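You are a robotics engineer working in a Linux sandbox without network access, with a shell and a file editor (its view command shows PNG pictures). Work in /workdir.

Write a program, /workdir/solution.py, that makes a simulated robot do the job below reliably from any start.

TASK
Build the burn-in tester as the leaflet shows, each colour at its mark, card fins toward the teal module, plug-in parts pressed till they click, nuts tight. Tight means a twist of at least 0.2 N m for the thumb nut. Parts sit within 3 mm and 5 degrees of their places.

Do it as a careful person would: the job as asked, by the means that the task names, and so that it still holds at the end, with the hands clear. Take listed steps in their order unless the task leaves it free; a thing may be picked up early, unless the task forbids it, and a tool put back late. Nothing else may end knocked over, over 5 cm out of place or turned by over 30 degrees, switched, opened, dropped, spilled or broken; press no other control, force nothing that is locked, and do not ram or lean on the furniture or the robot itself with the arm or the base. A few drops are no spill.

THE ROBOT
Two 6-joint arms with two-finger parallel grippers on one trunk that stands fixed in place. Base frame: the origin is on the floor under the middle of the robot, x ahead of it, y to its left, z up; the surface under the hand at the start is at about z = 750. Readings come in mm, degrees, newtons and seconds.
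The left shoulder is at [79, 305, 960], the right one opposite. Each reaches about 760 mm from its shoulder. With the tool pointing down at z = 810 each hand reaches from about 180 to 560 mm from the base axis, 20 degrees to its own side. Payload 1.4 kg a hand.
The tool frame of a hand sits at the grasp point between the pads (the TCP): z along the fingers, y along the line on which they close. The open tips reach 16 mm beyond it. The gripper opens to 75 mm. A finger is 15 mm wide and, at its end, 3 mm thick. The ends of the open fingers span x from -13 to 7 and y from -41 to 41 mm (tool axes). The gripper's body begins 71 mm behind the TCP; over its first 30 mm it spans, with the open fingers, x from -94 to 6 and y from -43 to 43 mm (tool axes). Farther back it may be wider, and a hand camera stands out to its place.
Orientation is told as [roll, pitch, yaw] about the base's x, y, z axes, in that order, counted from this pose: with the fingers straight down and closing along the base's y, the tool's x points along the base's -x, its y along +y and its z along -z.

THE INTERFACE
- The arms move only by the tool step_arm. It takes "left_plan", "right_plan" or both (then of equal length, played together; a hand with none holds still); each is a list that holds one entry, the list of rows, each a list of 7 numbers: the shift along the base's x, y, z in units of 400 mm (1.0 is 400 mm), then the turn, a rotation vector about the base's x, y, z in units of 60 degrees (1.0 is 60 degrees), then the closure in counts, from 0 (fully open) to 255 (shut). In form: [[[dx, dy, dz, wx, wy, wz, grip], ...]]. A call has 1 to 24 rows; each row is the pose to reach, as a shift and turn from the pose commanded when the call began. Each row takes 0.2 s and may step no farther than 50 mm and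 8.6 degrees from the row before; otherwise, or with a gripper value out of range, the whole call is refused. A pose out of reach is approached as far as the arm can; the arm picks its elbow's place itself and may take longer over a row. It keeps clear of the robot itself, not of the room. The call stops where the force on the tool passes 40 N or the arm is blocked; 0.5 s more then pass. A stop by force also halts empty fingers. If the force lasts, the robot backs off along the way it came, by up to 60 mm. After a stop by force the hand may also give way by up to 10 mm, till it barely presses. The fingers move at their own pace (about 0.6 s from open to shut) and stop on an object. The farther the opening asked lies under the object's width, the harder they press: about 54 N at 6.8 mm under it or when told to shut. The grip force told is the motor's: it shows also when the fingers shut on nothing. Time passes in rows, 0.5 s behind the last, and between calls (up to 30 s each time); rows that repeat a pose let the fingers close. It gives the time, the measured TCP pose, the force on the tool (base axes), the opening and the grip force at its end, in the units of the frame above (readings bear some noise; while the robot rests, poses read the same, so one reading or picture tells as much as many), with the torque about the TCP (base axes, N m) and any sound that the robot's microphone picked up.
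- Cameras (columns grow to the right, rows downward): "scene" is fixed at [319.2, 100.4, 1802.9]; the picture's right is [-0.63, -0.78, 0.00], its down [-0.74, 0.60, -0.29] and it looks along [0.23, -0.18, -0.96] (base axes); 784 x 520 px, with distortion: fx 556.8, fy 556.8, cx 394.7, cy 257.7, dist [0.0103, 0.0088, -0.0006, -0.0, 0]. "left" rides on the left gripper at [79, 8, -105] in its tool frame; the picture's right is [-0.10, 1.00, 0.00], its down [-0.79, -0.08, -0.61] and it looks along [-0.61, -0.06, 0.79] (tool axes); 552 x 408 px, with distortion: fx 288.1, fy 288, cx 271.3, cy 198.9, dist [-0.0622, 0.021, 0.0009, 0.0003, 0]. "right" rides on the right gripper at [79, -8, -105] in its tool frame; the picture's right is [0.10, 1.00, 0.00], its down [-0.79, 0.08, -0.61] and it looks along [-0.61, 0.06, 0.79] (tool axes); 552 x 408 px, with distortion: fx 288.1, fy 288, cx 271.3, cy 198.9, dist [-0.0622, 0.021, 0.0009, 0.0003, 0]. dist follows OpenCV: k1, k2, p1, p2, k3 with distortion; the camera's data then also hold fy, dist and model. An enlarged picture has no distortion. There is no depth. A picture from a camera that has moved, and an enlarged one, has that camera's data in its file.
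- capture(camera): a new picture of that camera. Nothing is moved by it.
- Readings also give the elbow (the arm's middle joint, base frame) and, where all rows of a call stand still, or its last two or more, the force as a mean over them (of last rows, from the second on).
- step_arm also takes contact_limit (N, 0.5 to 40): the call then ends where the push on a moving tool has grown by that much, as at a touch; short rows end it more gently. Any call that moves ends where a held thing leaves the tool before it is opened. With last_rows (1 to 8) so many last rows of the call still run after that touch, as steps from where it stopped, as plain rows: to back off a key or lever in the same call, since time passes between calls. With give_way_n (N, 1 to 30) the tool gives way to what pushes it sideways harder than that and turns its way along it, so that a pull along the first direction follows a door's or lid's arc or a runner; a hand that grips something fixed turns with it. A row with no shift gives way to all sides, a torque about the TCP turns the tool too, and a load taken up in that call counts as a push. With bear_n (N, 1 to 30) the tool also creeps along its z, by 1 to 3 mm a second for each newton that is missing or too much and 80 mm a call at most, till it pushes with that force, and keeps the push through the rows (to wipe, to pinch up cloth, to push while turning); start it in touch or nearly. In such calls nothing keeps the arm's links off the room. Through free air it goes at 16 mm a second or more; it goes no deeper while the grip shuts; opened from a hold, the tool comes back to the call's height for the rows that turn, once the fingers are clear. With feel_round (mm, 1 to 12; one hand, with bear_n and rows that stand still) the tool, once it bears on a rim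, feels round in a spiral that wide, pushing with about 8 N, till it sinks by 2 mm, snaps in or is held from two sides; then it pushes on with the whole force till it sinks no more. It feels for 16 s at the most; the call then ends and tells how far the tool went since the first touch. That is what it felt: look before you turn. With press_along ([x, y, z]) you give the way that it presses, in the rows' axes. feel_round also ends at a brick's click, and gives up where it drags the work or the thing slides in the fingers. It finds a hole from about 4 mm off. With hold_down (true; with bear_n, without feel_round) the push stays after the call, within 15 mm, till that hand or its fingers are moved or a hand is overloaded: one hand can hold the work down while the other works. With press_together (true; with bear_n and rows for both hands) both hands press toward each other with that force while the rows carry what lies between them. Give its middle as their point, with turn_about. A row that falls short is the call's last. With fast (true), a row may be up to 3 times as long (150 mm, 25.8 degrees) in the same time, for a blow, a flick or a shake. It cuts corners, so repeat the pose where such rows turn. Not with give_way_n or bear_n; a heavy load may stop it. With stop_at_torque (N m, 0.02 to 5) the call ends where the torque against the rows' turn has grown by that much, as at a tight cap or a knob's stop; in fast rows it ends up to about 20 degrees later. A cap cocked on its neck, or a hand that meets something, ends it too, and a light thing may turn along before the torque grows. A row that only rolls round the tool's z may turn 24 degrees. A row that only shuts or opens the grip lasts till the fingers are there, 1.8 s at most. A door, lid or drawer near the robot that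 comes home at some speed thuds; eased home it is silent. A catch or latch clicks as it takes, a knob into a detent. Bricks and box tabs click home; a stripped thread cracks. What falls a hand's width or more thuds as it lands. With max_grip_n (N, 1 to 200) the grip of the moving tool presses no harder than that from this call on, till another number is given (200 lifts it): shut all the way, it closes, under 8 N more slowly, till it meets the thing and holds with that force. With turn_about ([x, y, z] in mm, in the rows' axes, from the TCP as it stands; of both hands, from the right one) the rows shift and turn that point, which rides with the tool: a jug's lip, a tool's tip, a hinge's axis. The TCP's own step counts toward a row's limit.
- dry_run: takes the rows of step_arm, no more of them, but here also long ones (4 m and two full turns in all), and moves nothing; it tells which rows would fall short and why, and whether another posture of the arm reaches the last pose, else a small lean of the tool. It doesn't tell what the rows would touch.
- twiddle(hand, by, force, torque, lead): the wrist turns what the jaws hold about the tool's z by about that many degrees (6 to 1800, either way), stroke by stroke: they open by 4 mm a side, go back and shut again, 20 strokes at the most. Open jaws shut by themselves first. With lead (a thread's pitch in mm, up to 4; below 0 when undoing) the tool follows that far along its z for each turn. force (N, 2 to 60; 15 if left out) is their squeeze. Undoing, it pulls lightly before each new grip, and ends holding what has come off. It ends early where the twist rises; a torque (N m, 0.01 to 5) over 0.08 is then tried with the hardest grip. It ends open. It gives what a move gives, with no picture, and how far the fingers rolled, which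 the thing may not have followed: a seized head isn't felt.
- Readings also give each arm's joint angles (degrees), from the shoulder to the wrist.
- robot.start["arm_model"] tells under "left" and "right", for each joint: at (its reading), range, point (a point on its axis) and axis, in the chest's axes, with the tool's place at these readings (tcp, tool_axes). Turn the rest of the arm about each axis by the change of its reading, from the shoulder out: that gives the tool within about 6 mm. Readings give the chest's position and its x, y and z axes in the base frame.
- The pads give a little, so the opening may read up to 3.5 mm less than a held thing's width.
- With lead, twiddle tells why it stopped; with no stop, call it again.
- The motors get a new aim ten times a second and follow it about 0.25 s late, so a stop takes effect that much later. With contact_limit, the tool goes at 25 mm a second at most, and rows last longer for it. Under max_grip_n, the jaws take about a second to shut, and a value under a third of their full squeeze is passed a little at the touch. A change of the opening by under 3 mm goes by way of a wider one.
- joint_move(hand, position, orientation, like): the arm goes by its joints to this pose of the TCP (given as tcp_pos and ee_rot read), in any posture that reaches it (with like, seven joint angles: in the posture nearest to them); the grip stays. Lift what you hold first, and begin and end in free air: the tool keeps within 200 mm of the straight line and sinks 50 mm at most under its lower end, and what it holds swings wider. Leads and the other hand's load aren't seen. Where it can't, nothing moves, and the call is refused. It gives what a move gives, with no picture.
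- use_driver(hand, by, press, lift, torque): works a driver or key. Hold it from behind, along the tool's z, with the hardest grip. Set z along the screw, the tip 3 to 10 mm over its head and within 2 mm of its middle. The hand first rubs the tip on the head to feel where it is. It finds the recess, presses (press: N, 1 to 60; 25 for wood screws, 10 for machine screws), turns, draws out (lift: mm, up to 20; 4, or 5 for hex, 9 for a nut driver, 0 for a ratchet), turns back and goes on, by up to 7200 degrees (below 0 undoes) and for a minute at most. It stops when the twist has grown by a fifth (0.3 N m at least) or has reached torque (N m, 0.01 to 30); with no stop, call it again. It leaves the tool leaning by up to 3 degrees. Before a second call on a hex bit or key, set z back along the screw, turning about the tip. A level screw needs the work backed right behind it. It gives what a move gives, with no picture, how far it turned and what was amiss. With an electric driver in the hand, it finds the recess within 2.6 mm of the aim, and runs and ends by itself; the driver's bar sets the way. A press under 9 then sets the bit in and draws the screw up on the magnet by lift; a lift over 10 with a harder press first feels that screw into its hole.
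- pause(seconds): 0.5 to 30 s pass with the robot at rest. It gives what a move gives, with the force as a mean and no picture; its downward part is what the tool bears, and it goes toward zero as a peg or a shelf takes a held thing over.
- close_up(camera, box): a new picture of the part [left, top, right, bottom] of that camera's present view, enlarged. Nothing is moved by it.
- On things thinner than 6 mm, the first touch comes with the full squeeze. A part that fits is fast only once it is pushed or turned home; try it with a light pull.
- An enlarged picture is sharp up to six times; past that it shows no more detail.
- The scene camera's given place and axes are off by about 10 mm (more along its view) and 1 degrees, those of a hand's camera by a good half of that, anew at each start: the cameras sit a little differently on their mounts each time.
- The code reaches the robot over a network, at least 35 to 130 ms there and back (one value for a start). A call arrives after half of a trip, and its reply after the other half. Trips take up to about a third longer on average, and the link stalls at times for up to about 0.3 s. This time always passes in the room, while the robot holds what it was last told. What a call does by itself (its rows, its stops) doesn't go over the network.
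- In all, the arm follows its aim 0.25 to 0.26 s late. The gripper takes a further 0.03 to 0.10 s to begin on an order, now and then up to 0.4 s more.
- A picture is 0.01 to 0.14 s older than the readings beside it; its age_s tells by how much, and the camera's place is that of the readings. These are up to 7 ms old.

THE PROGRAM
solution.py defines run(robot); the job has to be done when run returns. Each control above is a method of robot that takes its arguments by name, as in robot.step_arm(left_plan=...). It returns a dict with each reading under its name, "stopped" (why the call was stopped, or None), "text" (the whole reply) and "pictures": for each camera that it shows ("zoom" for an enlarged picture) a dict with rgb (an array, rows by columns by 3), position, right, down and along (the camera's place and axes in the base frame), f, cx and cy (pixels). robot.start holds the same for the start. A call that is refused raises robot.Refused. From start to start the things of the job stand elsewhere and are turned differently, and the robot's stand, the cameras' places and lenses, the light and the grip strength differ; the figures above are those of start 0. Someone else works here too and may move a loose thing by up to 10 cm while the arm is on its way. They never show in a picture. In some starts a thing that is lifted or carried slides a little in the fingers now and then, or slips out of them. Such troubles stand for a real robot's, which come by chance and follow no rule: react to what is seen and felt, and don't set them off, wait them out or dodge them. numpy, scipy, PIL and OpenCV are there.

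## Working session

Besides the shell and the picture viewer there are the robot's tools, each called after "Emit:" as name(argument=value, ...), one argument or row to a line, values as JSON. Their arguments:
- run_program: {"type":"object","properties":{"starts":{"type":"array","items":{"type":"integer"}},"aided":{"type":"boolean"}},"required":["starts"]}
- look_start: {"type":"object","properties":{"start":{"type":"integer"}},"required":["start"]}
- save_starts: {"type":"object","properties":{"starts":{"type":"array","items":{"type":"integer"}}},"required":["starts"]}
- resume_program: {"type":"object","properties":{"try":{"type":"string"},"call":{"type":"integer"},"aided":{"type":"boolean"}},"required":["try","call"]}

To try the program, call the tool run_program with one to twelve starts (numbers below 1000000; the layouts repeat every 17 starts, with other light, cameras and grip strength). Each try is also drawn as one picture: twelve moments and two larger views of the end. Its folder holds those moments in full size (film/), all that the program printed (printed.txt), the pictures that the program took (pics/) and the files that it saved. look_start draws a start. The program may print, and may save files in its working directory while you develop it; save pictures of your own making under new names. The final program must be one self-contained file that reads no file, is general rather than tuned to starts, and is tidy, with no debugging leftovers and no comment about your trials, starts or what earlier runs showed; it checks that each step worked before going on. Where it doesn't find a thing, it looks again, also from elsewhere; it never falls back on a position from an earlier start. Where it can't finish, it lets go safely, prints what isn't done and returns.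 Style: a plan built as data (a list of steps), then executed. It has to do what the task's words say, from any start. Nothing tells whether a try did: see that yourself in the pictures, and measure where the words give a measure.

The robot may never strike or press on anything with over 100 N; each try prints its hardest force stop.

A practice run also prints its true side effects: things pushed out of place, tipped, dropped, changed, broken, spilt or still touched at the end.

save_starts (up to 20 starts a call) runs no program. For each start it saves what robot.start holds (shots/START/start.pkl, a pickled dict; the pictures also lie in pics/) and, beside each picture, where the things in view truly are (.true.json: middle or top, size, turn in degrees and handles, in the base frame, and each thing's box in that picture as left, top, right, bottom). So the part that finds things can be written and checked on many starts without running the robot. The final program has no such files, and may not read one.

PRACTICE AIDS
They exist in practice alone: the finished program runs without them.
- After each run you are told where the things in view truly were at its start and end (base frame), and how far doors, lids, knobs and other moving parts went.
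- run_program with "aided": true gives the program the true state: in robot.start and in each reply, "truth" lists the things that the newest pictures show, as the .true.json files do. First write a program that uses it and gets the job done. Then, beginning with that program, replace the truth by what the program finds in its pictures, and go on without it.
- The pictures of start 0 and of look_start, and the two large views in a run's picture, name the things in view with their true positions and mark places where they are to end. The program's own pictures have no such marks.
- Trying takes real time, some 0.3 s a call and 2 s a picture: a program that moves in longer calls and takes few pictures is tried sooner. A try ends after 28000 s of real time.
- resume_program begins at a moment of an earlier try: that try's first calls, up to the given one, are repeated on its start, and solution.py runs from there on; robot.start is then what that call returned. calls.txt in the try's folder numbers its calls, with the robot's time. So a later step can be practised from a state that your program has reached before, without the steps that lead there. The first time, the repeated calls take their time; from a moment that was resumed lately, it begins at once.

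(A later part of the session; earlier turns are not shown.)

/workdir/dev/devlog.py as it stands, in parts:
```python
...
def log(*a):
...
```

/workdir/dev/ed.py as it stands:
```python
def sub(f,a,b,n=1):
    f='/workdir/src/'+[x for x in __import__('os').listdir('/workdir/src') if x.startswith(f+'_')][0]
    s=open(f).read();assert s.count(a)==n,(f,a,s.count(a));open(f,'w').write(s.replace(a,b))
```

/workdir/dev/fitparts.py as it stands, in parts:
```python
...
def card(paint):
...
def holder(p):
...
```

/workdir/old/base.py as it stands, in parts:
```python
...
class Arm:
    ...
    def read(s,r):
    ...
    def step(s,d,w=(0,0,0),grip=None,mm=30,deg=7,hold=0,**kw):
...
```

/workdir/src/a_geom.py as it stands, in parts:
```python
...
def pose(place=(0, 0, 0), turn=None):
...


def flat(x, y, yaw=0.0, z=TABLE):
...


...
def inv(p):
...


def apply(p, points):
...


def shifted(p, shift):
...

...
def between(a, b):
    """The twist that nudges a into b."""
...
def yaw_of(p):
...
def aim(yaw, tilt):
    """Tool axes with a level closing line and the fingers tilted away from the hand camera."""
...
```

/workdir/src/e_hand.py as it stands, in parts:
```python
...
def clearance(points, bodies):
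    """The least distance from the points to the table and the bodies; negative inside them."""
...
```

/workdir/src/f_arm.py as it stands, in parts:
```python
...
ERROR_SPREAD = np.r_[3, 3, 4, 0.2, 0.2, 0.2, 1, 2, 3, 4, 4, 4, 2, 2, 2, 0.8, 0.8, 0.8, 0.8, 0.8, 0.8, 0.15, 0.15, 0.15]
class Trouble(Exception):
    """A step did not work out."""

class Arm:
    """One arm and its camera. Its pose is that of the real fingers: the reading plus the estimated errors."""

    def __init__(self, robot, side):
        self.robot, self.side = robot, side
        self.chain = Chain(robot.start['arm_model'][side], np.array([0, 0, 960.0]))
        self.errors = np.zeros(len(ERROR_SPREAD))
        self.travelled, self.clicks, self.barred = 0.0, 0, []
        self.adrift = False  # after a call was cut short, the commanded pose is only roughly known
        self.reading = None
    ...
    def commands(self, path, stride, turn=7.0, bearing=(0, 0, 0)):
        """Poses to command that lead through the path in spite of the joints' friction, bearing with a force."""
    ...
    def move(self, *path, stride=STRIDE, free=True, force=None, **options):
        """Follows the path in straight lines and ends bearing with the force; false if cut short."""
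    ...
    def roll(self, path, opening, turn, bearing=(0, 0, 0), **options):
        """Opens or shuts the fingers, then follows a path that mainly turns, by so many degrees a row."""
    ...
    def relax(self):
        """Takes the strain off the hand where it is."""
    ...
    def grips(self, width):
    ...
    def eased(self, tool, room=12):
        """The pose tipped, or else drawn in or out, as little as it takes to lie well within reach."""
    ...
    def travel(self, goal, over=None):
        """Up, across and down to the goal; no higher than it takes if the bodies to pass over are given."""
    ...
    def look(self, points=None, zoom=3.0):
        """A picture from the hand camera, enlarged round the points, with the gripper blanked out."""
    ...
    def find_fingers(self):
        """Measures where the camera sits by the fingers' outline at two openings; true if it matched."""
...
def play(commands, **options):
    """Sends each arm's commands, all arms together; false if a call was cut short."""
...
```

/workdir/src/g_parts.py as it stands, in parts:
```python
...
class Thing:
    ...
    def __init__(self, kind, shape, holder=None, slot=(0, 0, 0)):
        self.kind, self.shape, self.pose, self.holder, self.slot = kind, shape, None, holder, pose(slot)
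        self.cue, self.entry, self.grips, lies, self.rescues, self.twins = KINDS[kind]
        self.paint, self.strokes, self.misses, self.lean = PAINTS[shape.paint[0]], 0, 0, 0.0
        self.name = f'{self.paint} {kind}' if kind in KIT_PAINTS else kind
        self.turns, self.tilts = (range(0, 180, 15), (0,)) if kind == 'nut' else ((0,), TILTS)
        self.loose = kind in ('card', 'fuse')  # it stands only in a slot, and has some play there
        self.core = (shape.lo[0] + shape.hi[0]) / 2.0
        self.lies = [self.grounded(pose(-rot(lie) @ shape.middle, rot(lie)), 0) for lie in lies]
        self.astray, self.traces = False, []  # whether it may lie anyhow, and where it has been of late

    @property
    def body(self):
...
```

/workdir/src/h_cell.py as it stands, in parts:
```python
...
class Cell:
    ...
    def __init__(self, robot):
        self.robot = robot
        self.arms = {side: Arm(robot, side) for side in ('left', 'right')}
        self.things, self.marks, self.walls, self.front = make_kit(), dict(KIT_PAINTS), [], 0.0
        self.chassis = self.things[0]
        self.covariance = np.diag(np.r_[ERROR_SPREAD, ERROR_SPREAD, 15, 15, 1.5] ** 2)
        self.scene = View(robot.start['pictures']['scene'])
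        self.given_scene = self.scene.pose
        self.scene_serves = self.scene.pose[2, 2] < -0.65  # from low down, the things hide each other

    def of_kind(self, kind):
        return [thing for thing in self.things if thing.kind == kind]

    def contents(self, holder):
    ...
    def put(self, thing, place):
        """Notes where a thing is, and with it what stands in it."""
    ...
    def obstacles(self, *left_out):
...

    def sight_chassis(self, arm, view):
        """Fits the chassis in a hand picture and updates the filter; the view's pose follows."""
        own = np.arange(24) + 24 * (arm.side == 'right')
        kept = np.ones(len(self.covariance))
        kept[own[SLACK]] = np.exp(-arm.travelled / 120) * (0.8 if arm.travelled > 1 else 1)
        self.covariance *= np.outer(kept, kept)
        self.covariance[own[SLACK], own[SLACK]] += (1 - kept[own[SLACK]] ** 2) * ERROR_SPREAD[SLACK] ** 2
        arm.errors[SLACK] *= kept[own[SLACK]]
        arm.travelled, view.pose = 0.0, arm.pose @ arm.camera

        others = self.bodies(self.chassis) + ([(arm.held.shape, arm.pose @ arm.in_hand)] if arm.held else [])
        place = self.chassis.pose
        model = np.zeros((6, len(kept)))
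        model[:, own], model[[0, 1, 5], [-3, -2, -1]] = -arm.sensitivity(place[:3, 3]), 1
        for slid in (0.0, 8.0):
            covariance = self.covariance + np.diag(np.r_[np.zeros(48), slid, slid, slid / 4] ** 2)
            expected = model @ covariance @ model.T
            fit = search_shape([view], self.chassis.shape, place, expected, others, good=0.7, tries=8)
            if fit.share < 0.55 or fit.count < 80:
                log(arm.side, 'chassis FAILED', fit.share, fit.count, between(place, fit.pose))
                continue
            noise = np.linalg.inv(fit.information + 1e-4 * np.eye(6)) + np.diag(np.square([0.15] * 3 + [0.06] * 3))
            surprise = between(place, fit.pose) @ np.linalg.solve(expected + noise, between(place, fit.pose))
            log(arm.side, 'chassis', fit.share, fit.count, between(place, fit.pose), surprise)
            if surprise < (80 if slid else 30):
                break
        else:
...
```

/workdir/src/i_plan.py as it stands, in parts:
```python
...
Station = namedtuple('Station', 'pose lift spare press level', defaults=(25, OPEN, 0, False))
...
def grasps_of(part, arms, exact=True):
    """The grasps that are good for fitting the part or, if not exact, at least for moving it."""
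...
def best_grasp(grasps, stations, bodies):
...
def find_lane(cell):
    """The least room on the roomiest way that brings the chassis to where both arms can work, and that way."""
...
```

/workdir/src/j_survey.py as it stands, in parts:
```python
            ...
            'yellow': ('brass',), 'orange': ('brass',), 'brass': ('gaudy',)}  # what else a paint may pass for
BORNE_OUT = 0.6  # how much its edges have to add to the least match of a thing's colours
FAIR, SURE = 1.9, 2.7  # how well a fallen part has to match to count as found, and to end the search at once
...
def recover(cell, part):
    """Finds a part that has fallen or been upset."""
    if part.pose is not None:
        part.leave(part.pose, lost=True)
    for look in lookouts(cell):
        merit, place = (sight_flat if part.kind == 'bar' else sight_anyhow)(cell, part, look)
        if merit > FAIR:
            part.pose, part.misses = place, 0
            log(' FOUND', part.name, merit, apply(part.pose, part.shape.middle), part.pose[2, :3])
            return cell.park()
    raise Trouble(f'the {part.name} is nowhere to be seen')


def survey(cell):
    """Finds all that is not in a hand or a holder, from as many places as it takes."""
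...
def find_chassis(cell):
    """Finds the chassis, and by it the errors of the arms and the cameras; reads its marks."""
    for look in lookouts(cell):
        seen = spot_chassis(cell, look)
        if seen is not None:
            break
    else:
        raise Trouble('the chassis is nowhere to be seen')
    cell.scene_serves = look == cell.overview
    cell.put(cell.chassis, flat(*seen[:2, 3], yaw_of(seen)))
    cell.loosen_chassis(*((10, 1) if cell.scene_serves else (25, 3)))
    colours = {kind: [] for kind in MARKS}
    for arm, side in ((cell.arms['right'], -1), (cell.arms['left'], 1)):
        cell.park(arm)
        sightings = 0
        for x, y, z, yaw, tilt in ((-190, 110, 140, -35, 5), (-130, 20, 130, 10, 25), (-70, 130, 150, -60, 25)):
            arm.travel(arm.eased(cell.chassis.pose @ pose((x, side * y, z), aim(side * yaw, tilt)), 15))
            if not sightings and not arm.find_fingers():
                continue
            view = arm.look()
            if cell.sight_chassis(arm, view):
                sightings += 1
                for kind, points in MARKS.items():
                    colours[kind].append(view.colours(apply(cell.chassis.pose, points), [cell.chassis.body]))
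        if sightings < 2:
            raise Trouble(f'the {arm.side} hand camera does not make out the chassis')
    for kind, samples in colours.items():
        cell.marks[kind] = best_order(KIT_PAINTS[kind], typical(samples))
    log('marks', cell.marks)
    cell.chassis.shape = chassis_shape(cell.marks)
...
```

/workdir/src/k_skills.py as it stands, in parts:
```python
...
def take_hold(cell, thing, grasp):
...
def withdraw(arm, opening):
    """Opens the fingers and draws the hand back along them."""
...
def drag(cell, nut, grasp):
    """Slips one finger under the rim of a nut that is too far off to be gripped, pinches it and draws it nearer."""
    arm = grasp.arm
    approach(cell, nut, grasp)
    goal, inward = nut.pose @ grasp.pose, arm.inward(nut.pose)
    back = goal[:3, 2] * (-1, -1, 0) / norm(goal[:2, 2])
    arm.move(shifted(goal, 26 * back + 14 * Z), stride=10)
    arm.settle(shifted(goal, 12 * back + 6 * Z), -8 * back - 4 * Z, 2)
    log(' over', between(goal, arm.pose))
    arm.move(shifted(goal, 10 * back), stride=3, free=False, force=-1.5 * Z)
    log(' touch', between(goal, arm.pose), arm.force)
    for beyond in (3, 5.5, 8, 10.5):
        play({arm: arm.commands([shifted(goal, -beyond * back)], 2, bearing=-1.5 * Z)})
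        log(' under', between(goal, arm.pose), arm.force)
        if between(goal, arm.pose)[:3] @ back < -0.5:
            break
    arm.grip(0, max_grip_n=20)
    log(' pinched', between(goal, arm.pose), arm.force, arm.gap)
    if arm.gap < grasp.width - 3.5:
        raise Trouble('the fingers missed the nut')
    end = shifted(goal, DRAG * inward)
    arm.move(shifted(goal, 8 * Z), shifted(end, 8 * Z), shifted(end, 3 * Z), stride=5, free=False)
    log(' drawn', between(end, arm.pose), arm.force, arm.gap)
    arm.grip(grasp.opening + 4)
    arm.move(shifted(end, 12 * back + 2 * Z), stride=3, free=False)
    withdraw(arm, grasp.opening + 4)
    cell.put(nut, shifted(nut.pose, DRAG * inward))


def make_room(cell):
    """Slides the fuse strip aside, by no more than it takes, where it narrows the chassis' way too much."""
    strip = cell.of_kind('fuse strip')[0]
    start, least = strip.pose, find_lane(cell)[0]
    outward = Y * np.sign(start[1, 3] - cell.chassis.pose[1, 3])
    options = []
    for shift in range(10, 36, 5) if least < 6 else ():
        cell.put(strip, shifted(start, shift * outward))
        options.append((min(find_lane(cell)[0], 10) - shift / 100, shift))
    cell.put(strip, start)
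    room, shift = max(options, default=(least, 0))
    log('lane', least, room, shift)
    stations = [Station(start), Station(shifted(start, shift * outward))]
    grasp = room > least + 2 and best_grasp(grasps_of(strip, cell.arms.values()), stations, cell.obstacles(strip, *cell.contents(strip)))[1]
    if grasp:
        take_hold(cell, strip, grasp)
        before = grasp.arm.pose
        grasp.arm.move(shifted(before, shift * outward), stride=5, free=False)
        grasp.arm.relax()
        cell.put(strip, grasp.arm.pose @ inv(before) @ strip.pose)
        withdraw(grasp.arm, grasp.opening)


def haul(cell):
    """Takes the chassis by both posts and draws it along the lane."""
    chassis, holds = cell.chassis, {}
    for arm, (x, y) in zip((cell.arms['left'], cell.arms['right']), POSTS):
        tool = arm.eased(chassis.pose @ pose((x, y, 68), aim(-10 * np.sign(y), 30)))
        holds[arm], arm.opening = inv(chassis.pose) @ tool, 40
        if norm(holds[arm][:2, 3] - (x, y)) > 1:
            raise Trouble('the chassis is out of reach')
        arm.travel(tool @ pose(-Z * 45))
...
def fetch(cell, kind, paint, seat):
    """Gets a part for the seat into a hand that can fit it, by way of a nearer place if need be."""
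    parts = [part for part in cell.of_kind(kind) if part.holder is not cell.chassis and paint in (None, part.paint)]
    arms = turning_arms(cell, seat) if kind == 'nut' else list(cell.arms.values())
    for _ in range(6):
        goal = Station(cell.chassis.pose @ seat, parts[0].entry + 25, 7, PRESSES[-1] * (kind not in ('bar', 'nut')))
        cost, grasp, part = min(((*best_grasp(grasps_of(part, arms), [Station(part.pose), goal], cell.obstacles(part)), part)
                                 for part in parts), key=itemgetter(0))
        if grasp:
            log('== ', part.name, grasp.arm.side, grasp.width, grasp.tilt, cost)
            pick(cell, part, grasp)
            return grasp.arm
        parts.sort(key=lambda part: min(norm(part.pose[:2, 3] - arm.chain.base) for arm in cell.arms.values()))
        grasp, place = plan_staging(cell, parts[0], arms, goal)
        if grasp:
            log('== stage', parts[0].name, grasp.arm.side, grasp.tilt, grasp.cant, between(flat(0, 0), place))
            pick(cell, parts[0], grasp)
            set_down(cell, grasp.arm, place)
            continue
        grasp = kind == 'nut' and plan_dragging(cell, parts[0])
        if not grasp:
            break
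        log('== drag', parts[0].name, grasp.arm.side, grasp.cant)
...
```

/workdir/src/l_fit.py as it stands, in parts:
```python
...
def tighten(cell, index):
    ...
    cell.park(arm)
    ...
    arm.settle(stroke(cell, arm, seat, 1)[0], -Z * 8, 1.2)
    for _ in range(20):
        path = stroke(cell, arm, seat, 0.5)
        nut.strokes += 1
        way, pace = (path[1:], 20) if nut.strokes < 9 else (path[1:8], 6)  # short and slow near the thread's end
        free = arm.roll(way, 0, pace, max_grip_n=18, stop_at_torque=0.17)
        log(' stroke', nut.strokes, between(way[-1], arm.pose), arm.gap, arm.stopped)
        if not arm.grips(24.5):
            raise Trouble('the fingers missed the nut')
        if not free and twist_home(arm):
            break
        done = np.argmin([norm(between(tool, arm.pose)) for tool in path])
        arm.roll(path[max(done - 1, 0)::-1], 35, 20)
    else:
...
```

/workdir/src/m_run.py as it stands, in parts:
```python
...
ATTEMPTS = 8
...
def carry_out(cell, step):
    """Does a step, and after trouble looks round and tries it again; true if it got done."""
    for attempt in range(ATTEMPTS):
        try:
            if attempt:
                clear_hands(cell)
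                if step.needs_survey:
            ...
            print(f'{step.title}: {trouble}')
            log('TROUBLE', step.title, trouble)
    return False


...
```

```bash
cd /workdir; grep -n -A7 "def rack_shape" src/c_models.py; cat > /tmp/e.py <<'EOF'
from ed import sub
# 1. first sightings
sub('h',"""        self.covariance = np.diag(np.r_[ERROR_SPREAD, ERROR_SPREAD, 15, 15, 1.5] ** 2)
        self.scene =""","""        self.forget_errors()
        self.scene =""")
sub('h',"""    def of_kind(self, kind):""","""    def forget_errors(self):
        self.covariance = np.diag(np.r_[ERROR_SPREAD, ERROR_SPREAD, 15, 15, 1.5] ** 2)
        for arm in self.arms.values():
            arm.errors = np.zeros(len(ERROR_SPREAD))

    def of_kind(self, kind):""")
sub('h','''    def sight_chassis(self, arm, view):
        """Fits the chassis in a hand picture and updates the filter; the view's pose follows."""''','''    def sight_chassis(self, arm, view, least=0.55):
        """Fits the chassis in a hand picture; if so large a share of its edges match, updates the filter and the view's pose."""''')
sub('h',"good=0.7, tries=8)\n            if fit.share < 0.55 or","good=max(0.7, least), tries=8)\n            if fit.share < least or")
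sub('j','''    """Finds the chassis, and by it the errors of the arms and the cameras; reads its marks."""
''','''    """Finds the chassis, and by it the errors of the arms and the cameras; reads its marks."""
    cell.forget_errors()
''')
sub('j',"""        for x, y, z, yaw, tilt in ((-190, 110, 140, -35, 5), (-130, 20, 130, 10, 25), (-70, 130, 150, -60, 25)):
            arm.travel(arm.eased(cell.chassis.pose @ pose((x, side * y, z), aim(side * yaw, tilt)), 15))
            if not sightings and not arm.find_fingers():
                continue
            view = arm.look()
            if cell.sight_chassis(arm, view):
""","""        for first_least, (x, y, z, yaw, tilt) in product((0.84, 0.72), CHASSIS_VIEWS):
            if sightings == 3:
                break
            arm.travel(arm.eased(cell.chassis.pose @ pose((x, side * y, z), aim(side * yaw, tilt)), 15))
            if not sightings and not arm.find_fingers():
                continue
            view = arm.look()
            if cell.sight_chassis(arm, view, 0.55 if sightings else first_least):  # all later fits lean on the first
""")
sub('j',"""BORNE_OUT = 0.6""","""CHASSIS_VIEWS = ((-190, 110, 140, -35, 5), (-70, 130, 150, -60, 25), (-130, 20, 130, 10, 25))  # x, y, z, yaw, tilt
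BORNE_OUT = 0.6""")
# 2. patience
sub('f','''class Arm:
''','''class NotFound(Trouble):
    """A search from all sides has come to nothing."""


class Arm:
''')
sub('j',"raise Trouble(f'the {part.name} is nowhere to be seen')","raise NotFound(f'the {part.name} is nowhere to be seen')")
sub('m',"""    for attempt in range(ATTEMPTS):
        try:
            if attempt:
""","""    attempts = 0
    while attempts < ATTEMPTS:
        try:
            if attempts:
""")
sub('m',"""            log('TROUBLE', step.title, trouble)
""","""            log('TROUBLE', step.title, trouble)
            attempts += ATTEMPTS / 2 if isinstance(trouble, NotFound) else 1
""")
# 3. drag
sub('k',"""        play({arm: arm.commands([shifted(goal, -beyond * back)], 2, bearing=-1.5 * Z)})
""","""        play({arm: arm.commands([shifted(goal, -min(beyond, arm.room(goal) - 3) * back)], 2, bearing=-1.5 * Z)})
""")
# 4. slide
s=open('/workdir/src/k_skills.py').read()
a=s.index('def make_room(');b=s.index('def haul(')
sub('k',s[a:b],'''def slide(cell, holder, handle, grasp, shift):
    """Slides a holder over the table; the handle is the holder itself or a part that stands in it."""
    arm = grasp.arm
    take_hold(cell, handle, grasp)
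    before, holder.slid = arm.pose, True
    arm.move(shifted(before, shift), stride=5, free=False)
    arm.relax()
    place = arm.pose @ inv(before) @ holder.pose
    cell.put(holder, flat(*apply(arm.pose @ inv(before), before[:3, 3])[:2] + (holder.pose - before)[:2, 3], yaw_of(place)))
    withdraw(arm, grasp.opening)


def widen_lane(cell):
    """Slides the fuse strip aside, by no more than it takes, where it narrows the chassis' way too much."""
    strip = cell.of_kind('fuse strip')[0]
    start, least = strip.pose, find_lane(cell)[0]
    outward = Y * np.sign(start[1, 3] - cell.chassis.pose[1, 3])
    options = []
    for shift in range(10, 36, 5) if least < 6 and not strip.slid else ():
        cell.put(strip, shifted(start, shift * outward))
        options.append((min(find_lane(cell)[0], 10) - shift / 100, shift))
    cell.put(strip, start)
    room, shift = max(options, default=(least, 0))
    log('lane', least, room, shift)
    if room > least + 2:
        stations = [Station(start), Station(shifted(start, shift * outward))]
        grasp = best_grasp(grasps_of(strip, cell.arms.values()), stations, cell.obstacles(strip, *cell.contents(strip)))[1]
        if grasp:
            slide(cell, strip, strip, grasp, shift * outward)


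def clear_way(cell, parts):
    """Slides the card rack a little along itself, by its middle card, where the cards bar the hand's way to a part."""
    rack, arms = cell.of_kind('card rack')[0], cell.arms.values()
    start, cards = rack.pose, cell.contents(rack)

    def hindrance(shift):
        cell.put(rack, start @ pose(Y * shift))
        costs = [best_grasp(grasps_of(part, arms, False), [Station(part.pose)], cell.obstacles(part))[0] for part in parts]
        room = clearance(apply(rack.pose, rack.shape.points) + 10 * Z, cell.obstacles(rack, *cards))
        cell.put(rack, start)
        return sum(np.minimum(costs, 200)) + abs(shift) / 2 + 1000 * (shift and room < 8)

    if cards and not rack.slid and hindrance(0) > 40 * len(parts):
        shift = min((-38, -28, 28, 38), key=hindrance)
        handle = min(cards, key=lambda card: abs(card.slot[1, 3]))
        grasp = best_grasp(grasps_of(handle, arms), [Station(handle.pose)], cell.obstacles(handle))[1]
        log('way', hindrance(0), shift, hindrance(shift), grasp and grasp.arm.side)
        if grasp and hindrance(shift) < hindrance(0) - 15:
            slide(cell, rack, handle, grasp, shift * start[:3, 1])
            survey(cell)


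''')
sub('k',"""    place = arm.pose @ inv(before) @ holder.pose
    cell.put(holder, flat(*apply(arm.pose @ inv(before), before[:3, 3])[:2] + (holder.pose - before)[:2, 3], yaw_of(place)))
""","""    cell.put(holder, shifted(holder.pose, between(before, arm.pose)[:3] * (1, 1, 0)))
""")
sub('k',"        make_room(cell)\n","        widen_lane(cell)\n")
sub('k',"""list(cell.arms.values())
    for _ in range(6):
""","""list(cell.arms.values())
    if kind == 'fan':
        clear_way(cell, [part for part in parts if part.holder])
    for _ in range(6):
""")
sub('g',"""        self.astray, self.traces = False, []  # whether it may lie anyhow, and where it has been of late
""","""        self.astray, self.traces = False, []  # whether it may lie anyhow, and where it has been of late
        self.slid = False  # a holder is slid aside once at the most, so that it stays near its place
""")
# 5. tighten
sub('l',"""        way, pace = (path[1:], 20) if nut.strokes < 9 else""","""        way, pace = (path[1:], brisk) if nut.strokes < 9 else""")
sub('l',"""    for _ in range(20):
        path = stroke""","""    brisk = 10 if nut.misses else 20
    for _ in range(20):
        path = stroke""")
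sub('l',"""        if not arm.grips(24.5):
""","""        if not arm.grips(24.5):
            nut.misses += 1
""")
sub('l',"arm.roll(path[max(done - 1, 0)::-1], 35, 20)","arm.roll(path[max(done - 1, 0)::-1], 35, brisk)")
EOF
dev/py /tmp/e.py; head -22 src/a_geom.py; grep -n "stroke 3 " -B1 -A2 <(sed -n '/STEP 24/,$p' runs/047_start63/log.txt) | head -5; grep "held thing left" -B2 runs/047_start63/trace.txt runs/047_start66/trace.txt -h | cut -c1-260 | head -16
```

```text
65:def rack_shape():
66-    return Shape([block('black', 0, 0, 80, 170, (0, 4))]
67-                 + [s for k in range(-2, 3) for s in frame('black', 0, 32 * k, 73.4, 9, 3, (4, 20))])
68-
69-
70-def fan_tray_shape():
71-    return Shape([block('black', 0, 0, 44, 176, (0, 4))] + [s for y in (-48, 48) for s in frame('black', 0, y, 22, 67, 2.7, (4, 15))])
72-
"""Builds the burn-in tester with two arms, a scene camera and two hand cameras.

Lengths are in mm, angles in degrees, poses are 4 x 4 matrices.
"""
import heapq
from collections import namedtuple
from functools import lru_cache
from itertools import permutations
from operator import itemgetter

import cv2
import numpy as np
from scipy.optimize import linprog
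from scipy.spatial.transform import Rotation

cv2.setNumThreads(1)

# ---------------------------------------------------------------- poses

TABLE = 750.0
X, Y, Z = np.eye(3)
DOWN = np.diag([-1.0, 1.0, -1.0])
9-1773  stroke 2 [1.0 -1.1 -1.3 -0.7 -0.5 0.2] 23.70 None
10:1785  stroke 3 [-0.8 14.7 -2.8 1.0 -4.4 152.4] 17.10 stopped in row 4 (right hand): the held thing left the tool; the commanded pose is now the measured one
11-1785 TROUBLE tighten nut 1 of 2 the fingers missed the nut
12-1795   resync right [0.9 4.9 1.1 1.0 -0.3 -0.4] [0.0 0.0 0.0 0.0 0.0 0.0]
699 step_arm {'right_plan': '11 rows to [-0.2, -5.1, -2.5, -6.4, -1.0, 167.1, 255.0]', 'fast': True, 'max_grip_n': 18, 'stop_at_torque': 0.17} -> t1071.3 [410.5, 5.0, 856.7] [1.4, -2.3, -52.5] F[9.5, 5.8, 0.7] T[-0.07, 0.08, 0.11] g23.7/16.8 
700 step_arm {'right_plan': '11 rows to [0.2, 5.1, 2.5, 6.4, 1.0, -167.1, 136.0]', 'fast': True} -> t1075.4 [409.8, 7.7, 857.3] [-0.9, 0.2, 139.4] F[7.8, 9.0, 1.0] T[-0.06, -0.03, -0.09] g34.7/0.4 
701 step_arm {'right_plan': '11 rows to [-0.2, -5.1, -2.5, -6.4, -1.0, 167.1, 255.0]', 'fast': True, 'max_grip_n': 18, 'stop_at_torque': 0.17} -> t1077.8 [411.3, 21.3, 857.0] [-2.2, -3.7, 99.8] F[-9.6, -5.8, -0.8] T[-0.05, 0.04, -0.06] g17.1/8.3 stopped in row
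--
728 step_arm {'right_plan': '11 rows to [-0.2, -5.2, -2.4, -4.6, -0.3, 167.2, 255.0]', 'fast': True, 'max_grip_n': 18, 'stop_at_torque': 0.17} -> t1131.7 [410.9, 4.0, 856.0] [0.4, -1.3, -52.8] F[-3.7, -2.1, 0.3] T[0.01, -0.02, 0.02] g23.7/16.0 
729 step_arm {'right_plan': '11 rows to [0.2, 5.2, 2.4, 4.6, 0.3, -167.2, 136.0]', 'fast': True} -> t1134.7 [409.8, 8.6, 857.5] [-0.6, 0.1, 139.3] F[5.0, 5.1, -0.1] T[-0.05, 0.03, -0.12] g34.7/0.3 
730 step_arm {'right_plan': '11 rows to [-0.2, -5.2, -2.4, -4.6, -0.3, 167.2, 255.0]', 'fast': True, 'max_grip_n': 18, 'stop_at_torque': 0.17} -> t1137.0 [410.4, 21.8, 855.5] [-1.2, -3.2, 100.4] F[-6.5, -5.5, -2.0] T[0.03, -0.07, -0.04] g13.3/0.6 stopped in ro
--
777 step_arm {'right_plan': '2 rows to [0.0, 1.0, 0.0, -0.0, 0.0, 1.9, 255.0]'} -> t1268.0 [414.6, 6.1, 859.2] [-1.6, -0.7, 73.0] F[-1.0, -0.6, -0.5] T[0.02, 0.04, 0.11] g22.9/56.2 
778 step_arm {'right_plan': '5 rows to [-2.8, 6.5, 2.4, -0.8, -0.5, 68.1, 136.0]', 'fast': True} -> t1270.0 [409.3, 8.4, 858.0] [-1.0, 0.7, 139.8] F[6.7, 8.5, -0.2] T[0.01, 0.08, -0.1] g35.0/0.2 
779 step_arm {'right_plan': '22 rows to [0.6, -6.1, -2.5, 4.2, 0.7, -135.1, 255.0]', 'fast': False, 'max_grip_n': 18, 'stop_at_torque': 0.17} -> t1273.5 [405.2, 25.2, 856.3] [-1.6, -4.0, 108.9] F[0.6, 1.9, -0.7] T[0.07, -0.01, -0.01] g0.0/27.8 stopped in row 7
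--
740 step_arm {'right_plan': '2 rows to [-0.1, 2.1, -0.0, 0.0, -0.0, 2.1, 255.0]'} -> t1244.6 [413.3, 4.4, 857.5] [-3.8, -3.3, 111.2] F[-4.4, -2.1, -0.4] T[-0.09, 0.08, 0.06] g23.0/52.4 
741 step_arm {'right_plan': '3 rows to [-1.8, 12.7, 2.3, -0.4, -1.3, 26.4, 136.0]', 'fast': True} -> t1246.7 [409.7, 8.2, 855.4] [-3.2, -1.7, 135.3] F[2.7, 3.4, 0.6] T[-0.02, 0.04, -0.09] g32.8/0.9 
742 step_arm {'right_plan': '22 rows to [3.6, -2.5, -1.6, 5.4, 6.6, -134.9, 255.0]', 'fast': False, 'max_grip_n': 18, 'stop_at_torque': 0.17} -> t1250.0 [404.0, 23.9, 853.9] [-2.9, -6.1, 115.2] F[7.7, 8.1, 1.4] T[0.1, 0.11, -0.03] g0.0/35.0 stopped in row 5 (r
```

```bash
cd /workdir; wc -l src/*.py; sed -n 1,60p src/a_geom.py
```

```text
   108 src/a_geom.py
   371 src/b_track.py
    79 src/c_models.py
    79 src/d_kin.py
    96 src/e_hand.py
   300 src/f_arm.py
   109 src/g_parts.py
   103 src/h_cell.py
   186 src/i_plan.py
   473 src/j_survey.py
   290 src/k_skills.py
   253 src/l_fit.py
    73 src/m_run.py
  2520 total
"""Builds the burn-in tester with two arms, a scene camera and two hand cameras.

Lengths are in mm, angles in degrees, poses are 4 x 4 matrices.
"""
import heapq
from collections import namedtuple
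from functools import lru_cache
from itertools import permutations
from operator import itemgetter

import cv2
import numpy as np
from scipy.optimize import linprog
from scipy.spatial.transform import Rotation

cv2.setNumThreads(1)

# ---------------------------------------------------------------- poses

TABLE = 750.0
X, Y, Z = np.eye(3)
DOWN = np.diag([-1.0, 1.0, -1.0])
CUBE = np.mgrid[-1:2:2, -1:2:2, -1:2:2].reshape(3, -1).T


def rot(vector):
    return cv2.Rodrigues(np.radians(np.asarray(vector, float)))[0]


def rotvec(matrix):
    return np.degrees(Rotation.from_matrix(matrix[:3, :3]).as_rotvec())


def pose(place=(0, 0, 0), turn=None):
    out = np.eye(4)
    out[:3, 3] = place
    if turn is not None:
        out[:3, :3] = turn
    return out


def flat(x, y, yaw=0.0, z=TABLE):
    return pose((x, y, z), rot(Z * yaw))


def turned(p, yaw):
    return p @ pose(turn=rot(Z * yaw))


def inv(p):
    return pose(-p[:3, :3].T @ p[:3, 3], p[:3, :3].T)


def apply(p, points):
    return np.asarray(points, float) @ p[:3, :3].T + p[:3, 3]


def shifted(p, shift):
    return pose(p[:3, 3] + shift, p[:3, :3])
```

```bash
cd /workdir; cat src/m_run.py; cat dev/build.py; cat dev/h.py; cat dev/feas.py
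```

```text
# ---------------------------------------------------------------- the plan

ATTEMPTS = 8
Step = namedtuple('Step', 'title action arguments needs_survey', defaults=((), True))


def make_plan():
    plan = [Step('find the chassis and read its marks', find_chassis, (), False),
            Step('find the edges of the bench', measure_bench, (), False),
            Step('find the parts', survey, (), False),
            Step('draw the chassis within reach', draw_near)]
    for kind, seats in SEATS.items():
        for index in reversed(range(len(seats))):
            name = f'{kind} {index + 1} of {len(seats)}'
            plan.append(Step('fit ' + name, fit_part, (kind, index)))
            if kind == 'nut':
                plan.append(Step('tighten ' + name, tighten, (index,)))
    return plan + [Step('take the hands away', Cell.park, (), False)]


def clear_hands(cell):
    """Takes both hands off the work and lays down what they hold, unless it can't stand by itself."""
    for arm in cell.arms.values():
        arm.relax()
        if arm.held:
            arm.move(shifted(arm.pose, Z * 30), stride=7, free=False)
            if not arm.held.loose:
                lay_aside(cell, arm)
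        elif norm(between(arm.pose, PARKED[arm.side])[:3]) > 50:
            withdraw(arm, arm.opening or arm.gap + 10)


def carry_out(cell, step):
    """Does a step, and after trouble looks round and tries it again; true if it got done."""
    attempts = 0
    while attempts < ATTEMPTS:
        try:
            if attempts:
                clear_hands(cell)
                if step.needs_survey:
                    survey(cell)
            step.action(cell, *step.arguments)
            return True
        except (Trouble, cell.robot.Refused) as trouble:
            print(f'{step.title}: {trouble}')
            log('TROUBLE', step.title, trouble)
            attempts += ATTEMPTS / 2 if isinstance(trouble, NotFound) else 1
    return False


def give_up(cell):
    """Lays down what a hand still holds and takes the hands away."""
    try:
        clear_hands(cell)
        for arm in cell.arms.values():
            if arm.held:
                lay_aside(cell, arm)
        cell.park()
    except (Trouble, cell.robot.Refused) as trouble:
        print(f'while taking the hands away: {trouble}')


def run(robot):
    cell, plan = Cell(robot), make_plan()
    for number, step in enumerate(plan):
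        if not carry_out(cell, step):
            give_up(cell)
            print('Not done: ' + '; '.join(step.title for step in plan[number:]))
            return
    askew = [part.name for part in cell.contents(cell.chassis) if part.lean > 5]
    print('Not done: set straight the ' + ', '.join(askew) if askew else 'The tester is built.')
"""concatenates src into one file without the development calls"""
import ast,glob,sys
src=''.join(open(f).read() for f in sorted(glob.glob('/workdir/src/*.py')))
drop=set()
for n in ast.walk(ast.parse(src)):
    if isinstance(n,ast.Expr) and isinstance(n.value,ast.Call) and getattr(n.value.func,'id','') in('log','keep','report'):
        drop|=set(range(n.lineno,n.end_lineno+1))
out=''.join(l for i,l in enumerate(src.splitlines(True),1) if i not in drop)
while '\n\n\n\n' in out: out=out.replace('\n\n\n\n','\n\n\n')
ast.parse(out);open(sys.argv[1] if len(sys.argv)>1 else '/workdir/solution.py','w').write(out);print(len(out.splitlines()),'lines')
from lib import *
import lib,os,re
from lib import _time,_T0
class Proxy:
    """counts calls, writes every call to trace.txt"""
    def __init__(s,robot,n=0): s.r=robot;s.n=n;s.start=robot.start;s.Refused=robot.Refused;s.f=open('trace.txt','w');s.last=robot.start;s.truth=robot.start.get('truth')
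    def __getattr__(s,name):
        if name.startswith('__'): raise AttributeError(name)
        def call(**kw):
            s.n+=1
            if _time.time()-_T0>CAP[0]: raise TimeoutError
            o={k:(v if not k.endswith('_plan') else '%d rows to %s'%(len(v[0]),np.round(np.array(v[0][-1])*(400,400,400,60,60,60,1),1).tolist())) for k,v in kw.items()}
            try: r=getattr(s.r,name)(**kw)
            except Exception as e: s.f.write('%d %s %s REFUSED %s\n'%(s.n,name,o,e));s.f.flush();raise
            t=' | '.join(l for l in r.get('text','').split('\n') if not re.match(r'(left_|right_|chest|time|truth|left joints|right joints|stops so far)',l) and 'centre' not in l)
            h='left' if 'left_plan' in kw or kw.get('hand')=='left' else 'right'
            if h+'_tcp_pos' in r and name not in('capture','close_up'): t='t%.1f %s %s F%s T%s g%s/%s '%(r['time'],r[h+'_tcp_pos'],r[h+'_ee_rot'],r[h+'_contact_force'],r[h+'_torque'],r[h+'_finger_gap'],r[h+'_finger_force'])+t;s.last=r
            else: t=''
            if r.get('truth'): s.truth=r['truth']
            s.f.write('%d %s %s -> %s\n'%(s.n,name,o,t[:700]));s.f.flush();return r
        return call
    def __reduce__(s): return (int,(s.n,))
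def checkpoint(c,name):
    pickle.dump(c,open('ck_%s.pkl'%name,'wb'));log('CHECKPOINT',name,c.robot.n)
def restore(robot,run,name):
    c=pickle.load(open('/workdir/runs/%s/ck_%s.pkl'%(run,name),'rb'));c.robot=Proxy(robot,c.robot)
    for a in c.arms.values(): a.robot=c.robot
    for p,q in zip(c.things,make_kit()):
        for k in('grips','entry','turns','tilts','cue','lies','rescues','twins','core','loose'): setattr(p,k,getattr(q,k))
        for k in('astray','traces','misses'): p.__dict__.setdefault(k,getattr(q,k))
    return c
def go(c,first=0,last=99,skip=(),most=0):
    plan=make_plan()[:last];bad=0
    for n,step in list(enumerate(plan))[first:]:
        if n in skip: continue
        log('#### STEP',n,step.title);checkpoint(c,str(n))
        try: ok=carry_out(c,step)
        except TimeoutError: print('TIME CAP',n,step.title);return
        if not ok:
            checkpoint(c,'fail%d'%n);give_up(c);print('NOT DONE',n,step.title);bad+=1
            if bad>most or n<4: return
    print('done')
class Dropper(Proxy):
    """practice only: opens the fingers for a moment after so many rows"""
    side=None
    def step_arm(s,**kw):
        k=s.side and s.side+'_plan'
        if k in kw:
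            rows=[list(r) for r in kw[k][0]]
            if s.rows<len(rows):
                i=s.rows;rows=rows[:i+3]+[list(rows[min(i+2,len(rows)-1)]) for _ in range(4)];rows=rows[:24]
                for r in rows[i:i+2]: r[6]=s.open
                s.side=None;log('DROP at row',i);r=dict(Proxy.__getattr__(s,'step_arm')(**{**kw,k:[rows]}))
                s.cell.arms[k[:-5]].take(r);r['stopped']='the held thing left the tool';return r
            s.rows-=len(rows)
        return Proxy.__getattr__(s,'step_arm')(**kw)
def arm_drop(c,arm,rows): r=c.robot;r.cell=c;r.side=arm.side;r.rows=rows;r.open=255*(1-min(75,arm.gap+9)/75)
def drop_plan(c,wanted):
    """wanted: {(kind, nth pick of the kind): rows after the grip}"""
    old=lib.take_hold;count={}
    def take(cell,thing,grasp):
        old(cell,thing,grasp);n=count[thing.kind]=count.get(thing.kind,0)+1
        if (thing.kind,n) in wanted: arm_drop(cell,grasp.arm,wanted[thing.kind,n])
    lib.take_hold=take
def which_start(robot):
    f='/workdir/dev/startmap.pkl'
    return pickle.load(open(f,'rb')).get(tuple(np.round(robot.start['right_tcp_pos']+robot.start['left_tcp_pos'],1)))
def truth_near(c,p):
    return [{k:v for k,v in t.items() if k not in('box','size')} for t in c.robot.truth or [] if norm(np.array(t['centre'])-apply(p.pose,p.shape.middle))<25 and p.kind in t['name']]
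from lib import *
LAY=pickle.load(open('/workdir/dev/layouts.pkl','rb'))
def world(s):
    st=pickle.load(open(f'/workdir/shots/{s}/start.pkl','rb'))
    class R: start=st
    c=Cell(R);L=LAY[s];c.chassis.pose=L['chassis'];c.scene.pose=L['camera']
    name={'retaining bar':'bar','fan cartridge':'fan','plug-in relay':'relay','power module':'grey module','network module':'teal module'}
    for t in L['things']:
        n=name.get(t['name']) or t['name'].split()[0]+' '+t['name'].split()[-1]
        q=[p for p in c.things if p.name==n and p.pose is None]
        if q: q[0].pose=flat(*t['centre'][:2],t['yaw']+90,t['foot_top_z'][0])
    for p,n in zip(c.of_kind('nut'),L['nuts']): p.pose=flat(*n[:2])
    K=lambda k:[p for p in c.of_kind(k) if p.pose is not None]
    def mid(ps): return flat(*np.mean([p.pose[:2,3] for p in ps],0),yaw_of(ps[0].pose))
    H=c.things[1:5];P=[mid(K('card')),mid(K('fan')),mid([p for p in K('fuse') if p.paint=='purple'])@pose((0,18,0)),mid(K('bar'))]
    for p in c.of_kind('card'): p.slot=pose((0,64-32*('green','orange','red','white','yellow').index(p.paint),4))
    for p,k in zip(c.of_kind('fuse'),(1,0,2,4,3)): p.slot=pose((0,72-36*k,4))
    for h,p in zip(H,P): c.put(h,p)
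    c.arms['right'].wall=-535 if s==0 else -585;c.front=260 if s==0 else 213;c.walls=[(Shape([box('grey',(0,1000),(-300,0),(0,500))],100),flat(0,-535 if s==0 else -585))]
    return c
def simulate(s):
    c=world(s);out=[];t=time.time();room,way=find_lane(c);out.append('lane %d -> y%d'%(room,way[-1][1,3]));c.put(c.chassis,way[-1]);A=list(c.arms.values())
    f=lambda g:'%s%d/%d%s'%(g.arm.side[0],g.width,g.tilt,'c%d'%g.cant if g.cant else '')
    for kind,seats in SEATS.items():
      for i in reversed(range(len(seats))):
        seat=pose(seats[i]);parts=[p for p in c.of_kind(kind) if p.holder is not c.chassis and(kind not in c.marks or p.paint==c.marks[kind][i])];arms=turning_arms(c,seat) if kind=='nut' else A;o=kind[:2]+':'
        for _ in range(4):
            goal=Station(c.chassis.pose@seat,parts[0].entry+25,7,21*(kind not in('bar','nut')))
            cost,g,p=min(((*best_grasp(grasps_of(p,arms),[Station(p.pose),goal],c.obstacles(p)),p) for p in parts),key=itemgetter(0))
            if g: o+=f(g)+"$%d"%cost;break
            parts.sort(key=lambda part:min(norm(part.pose[:2,3]-arm.chain.base) for arm in A));p=parts[0]
            sc=0;g,place=plan_staging(c,p,arms,goal)
            if g: o+="["+f(g)+"@%d,%d $%d]"%(*place[:2,3],sc);p.pose=place;p.holder=None;continue
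            g=plan_dragging(c,p)
            if not g: o+='FAIL';break
            o+='{'+f(g)+'}';d=np.r_[g.arm.chain.base-p.pose[:2,3],0];p.pose=shifted(p.pose,55*d/norm(d))
        p.holder,p.slot=c.chassis,seat;c.put(c.chassis,c.chassis.pose)
        if kind not in('card','fuse') or '[' in o or 'F' in o or '{' in o: out.append(o)
    print(s,' '.join(out),'%.0fs'%(time.time()-t),flush=True)
if __name__=='__main__':
    for s in map(int,sys.argv[1:]): simulate(s)
```

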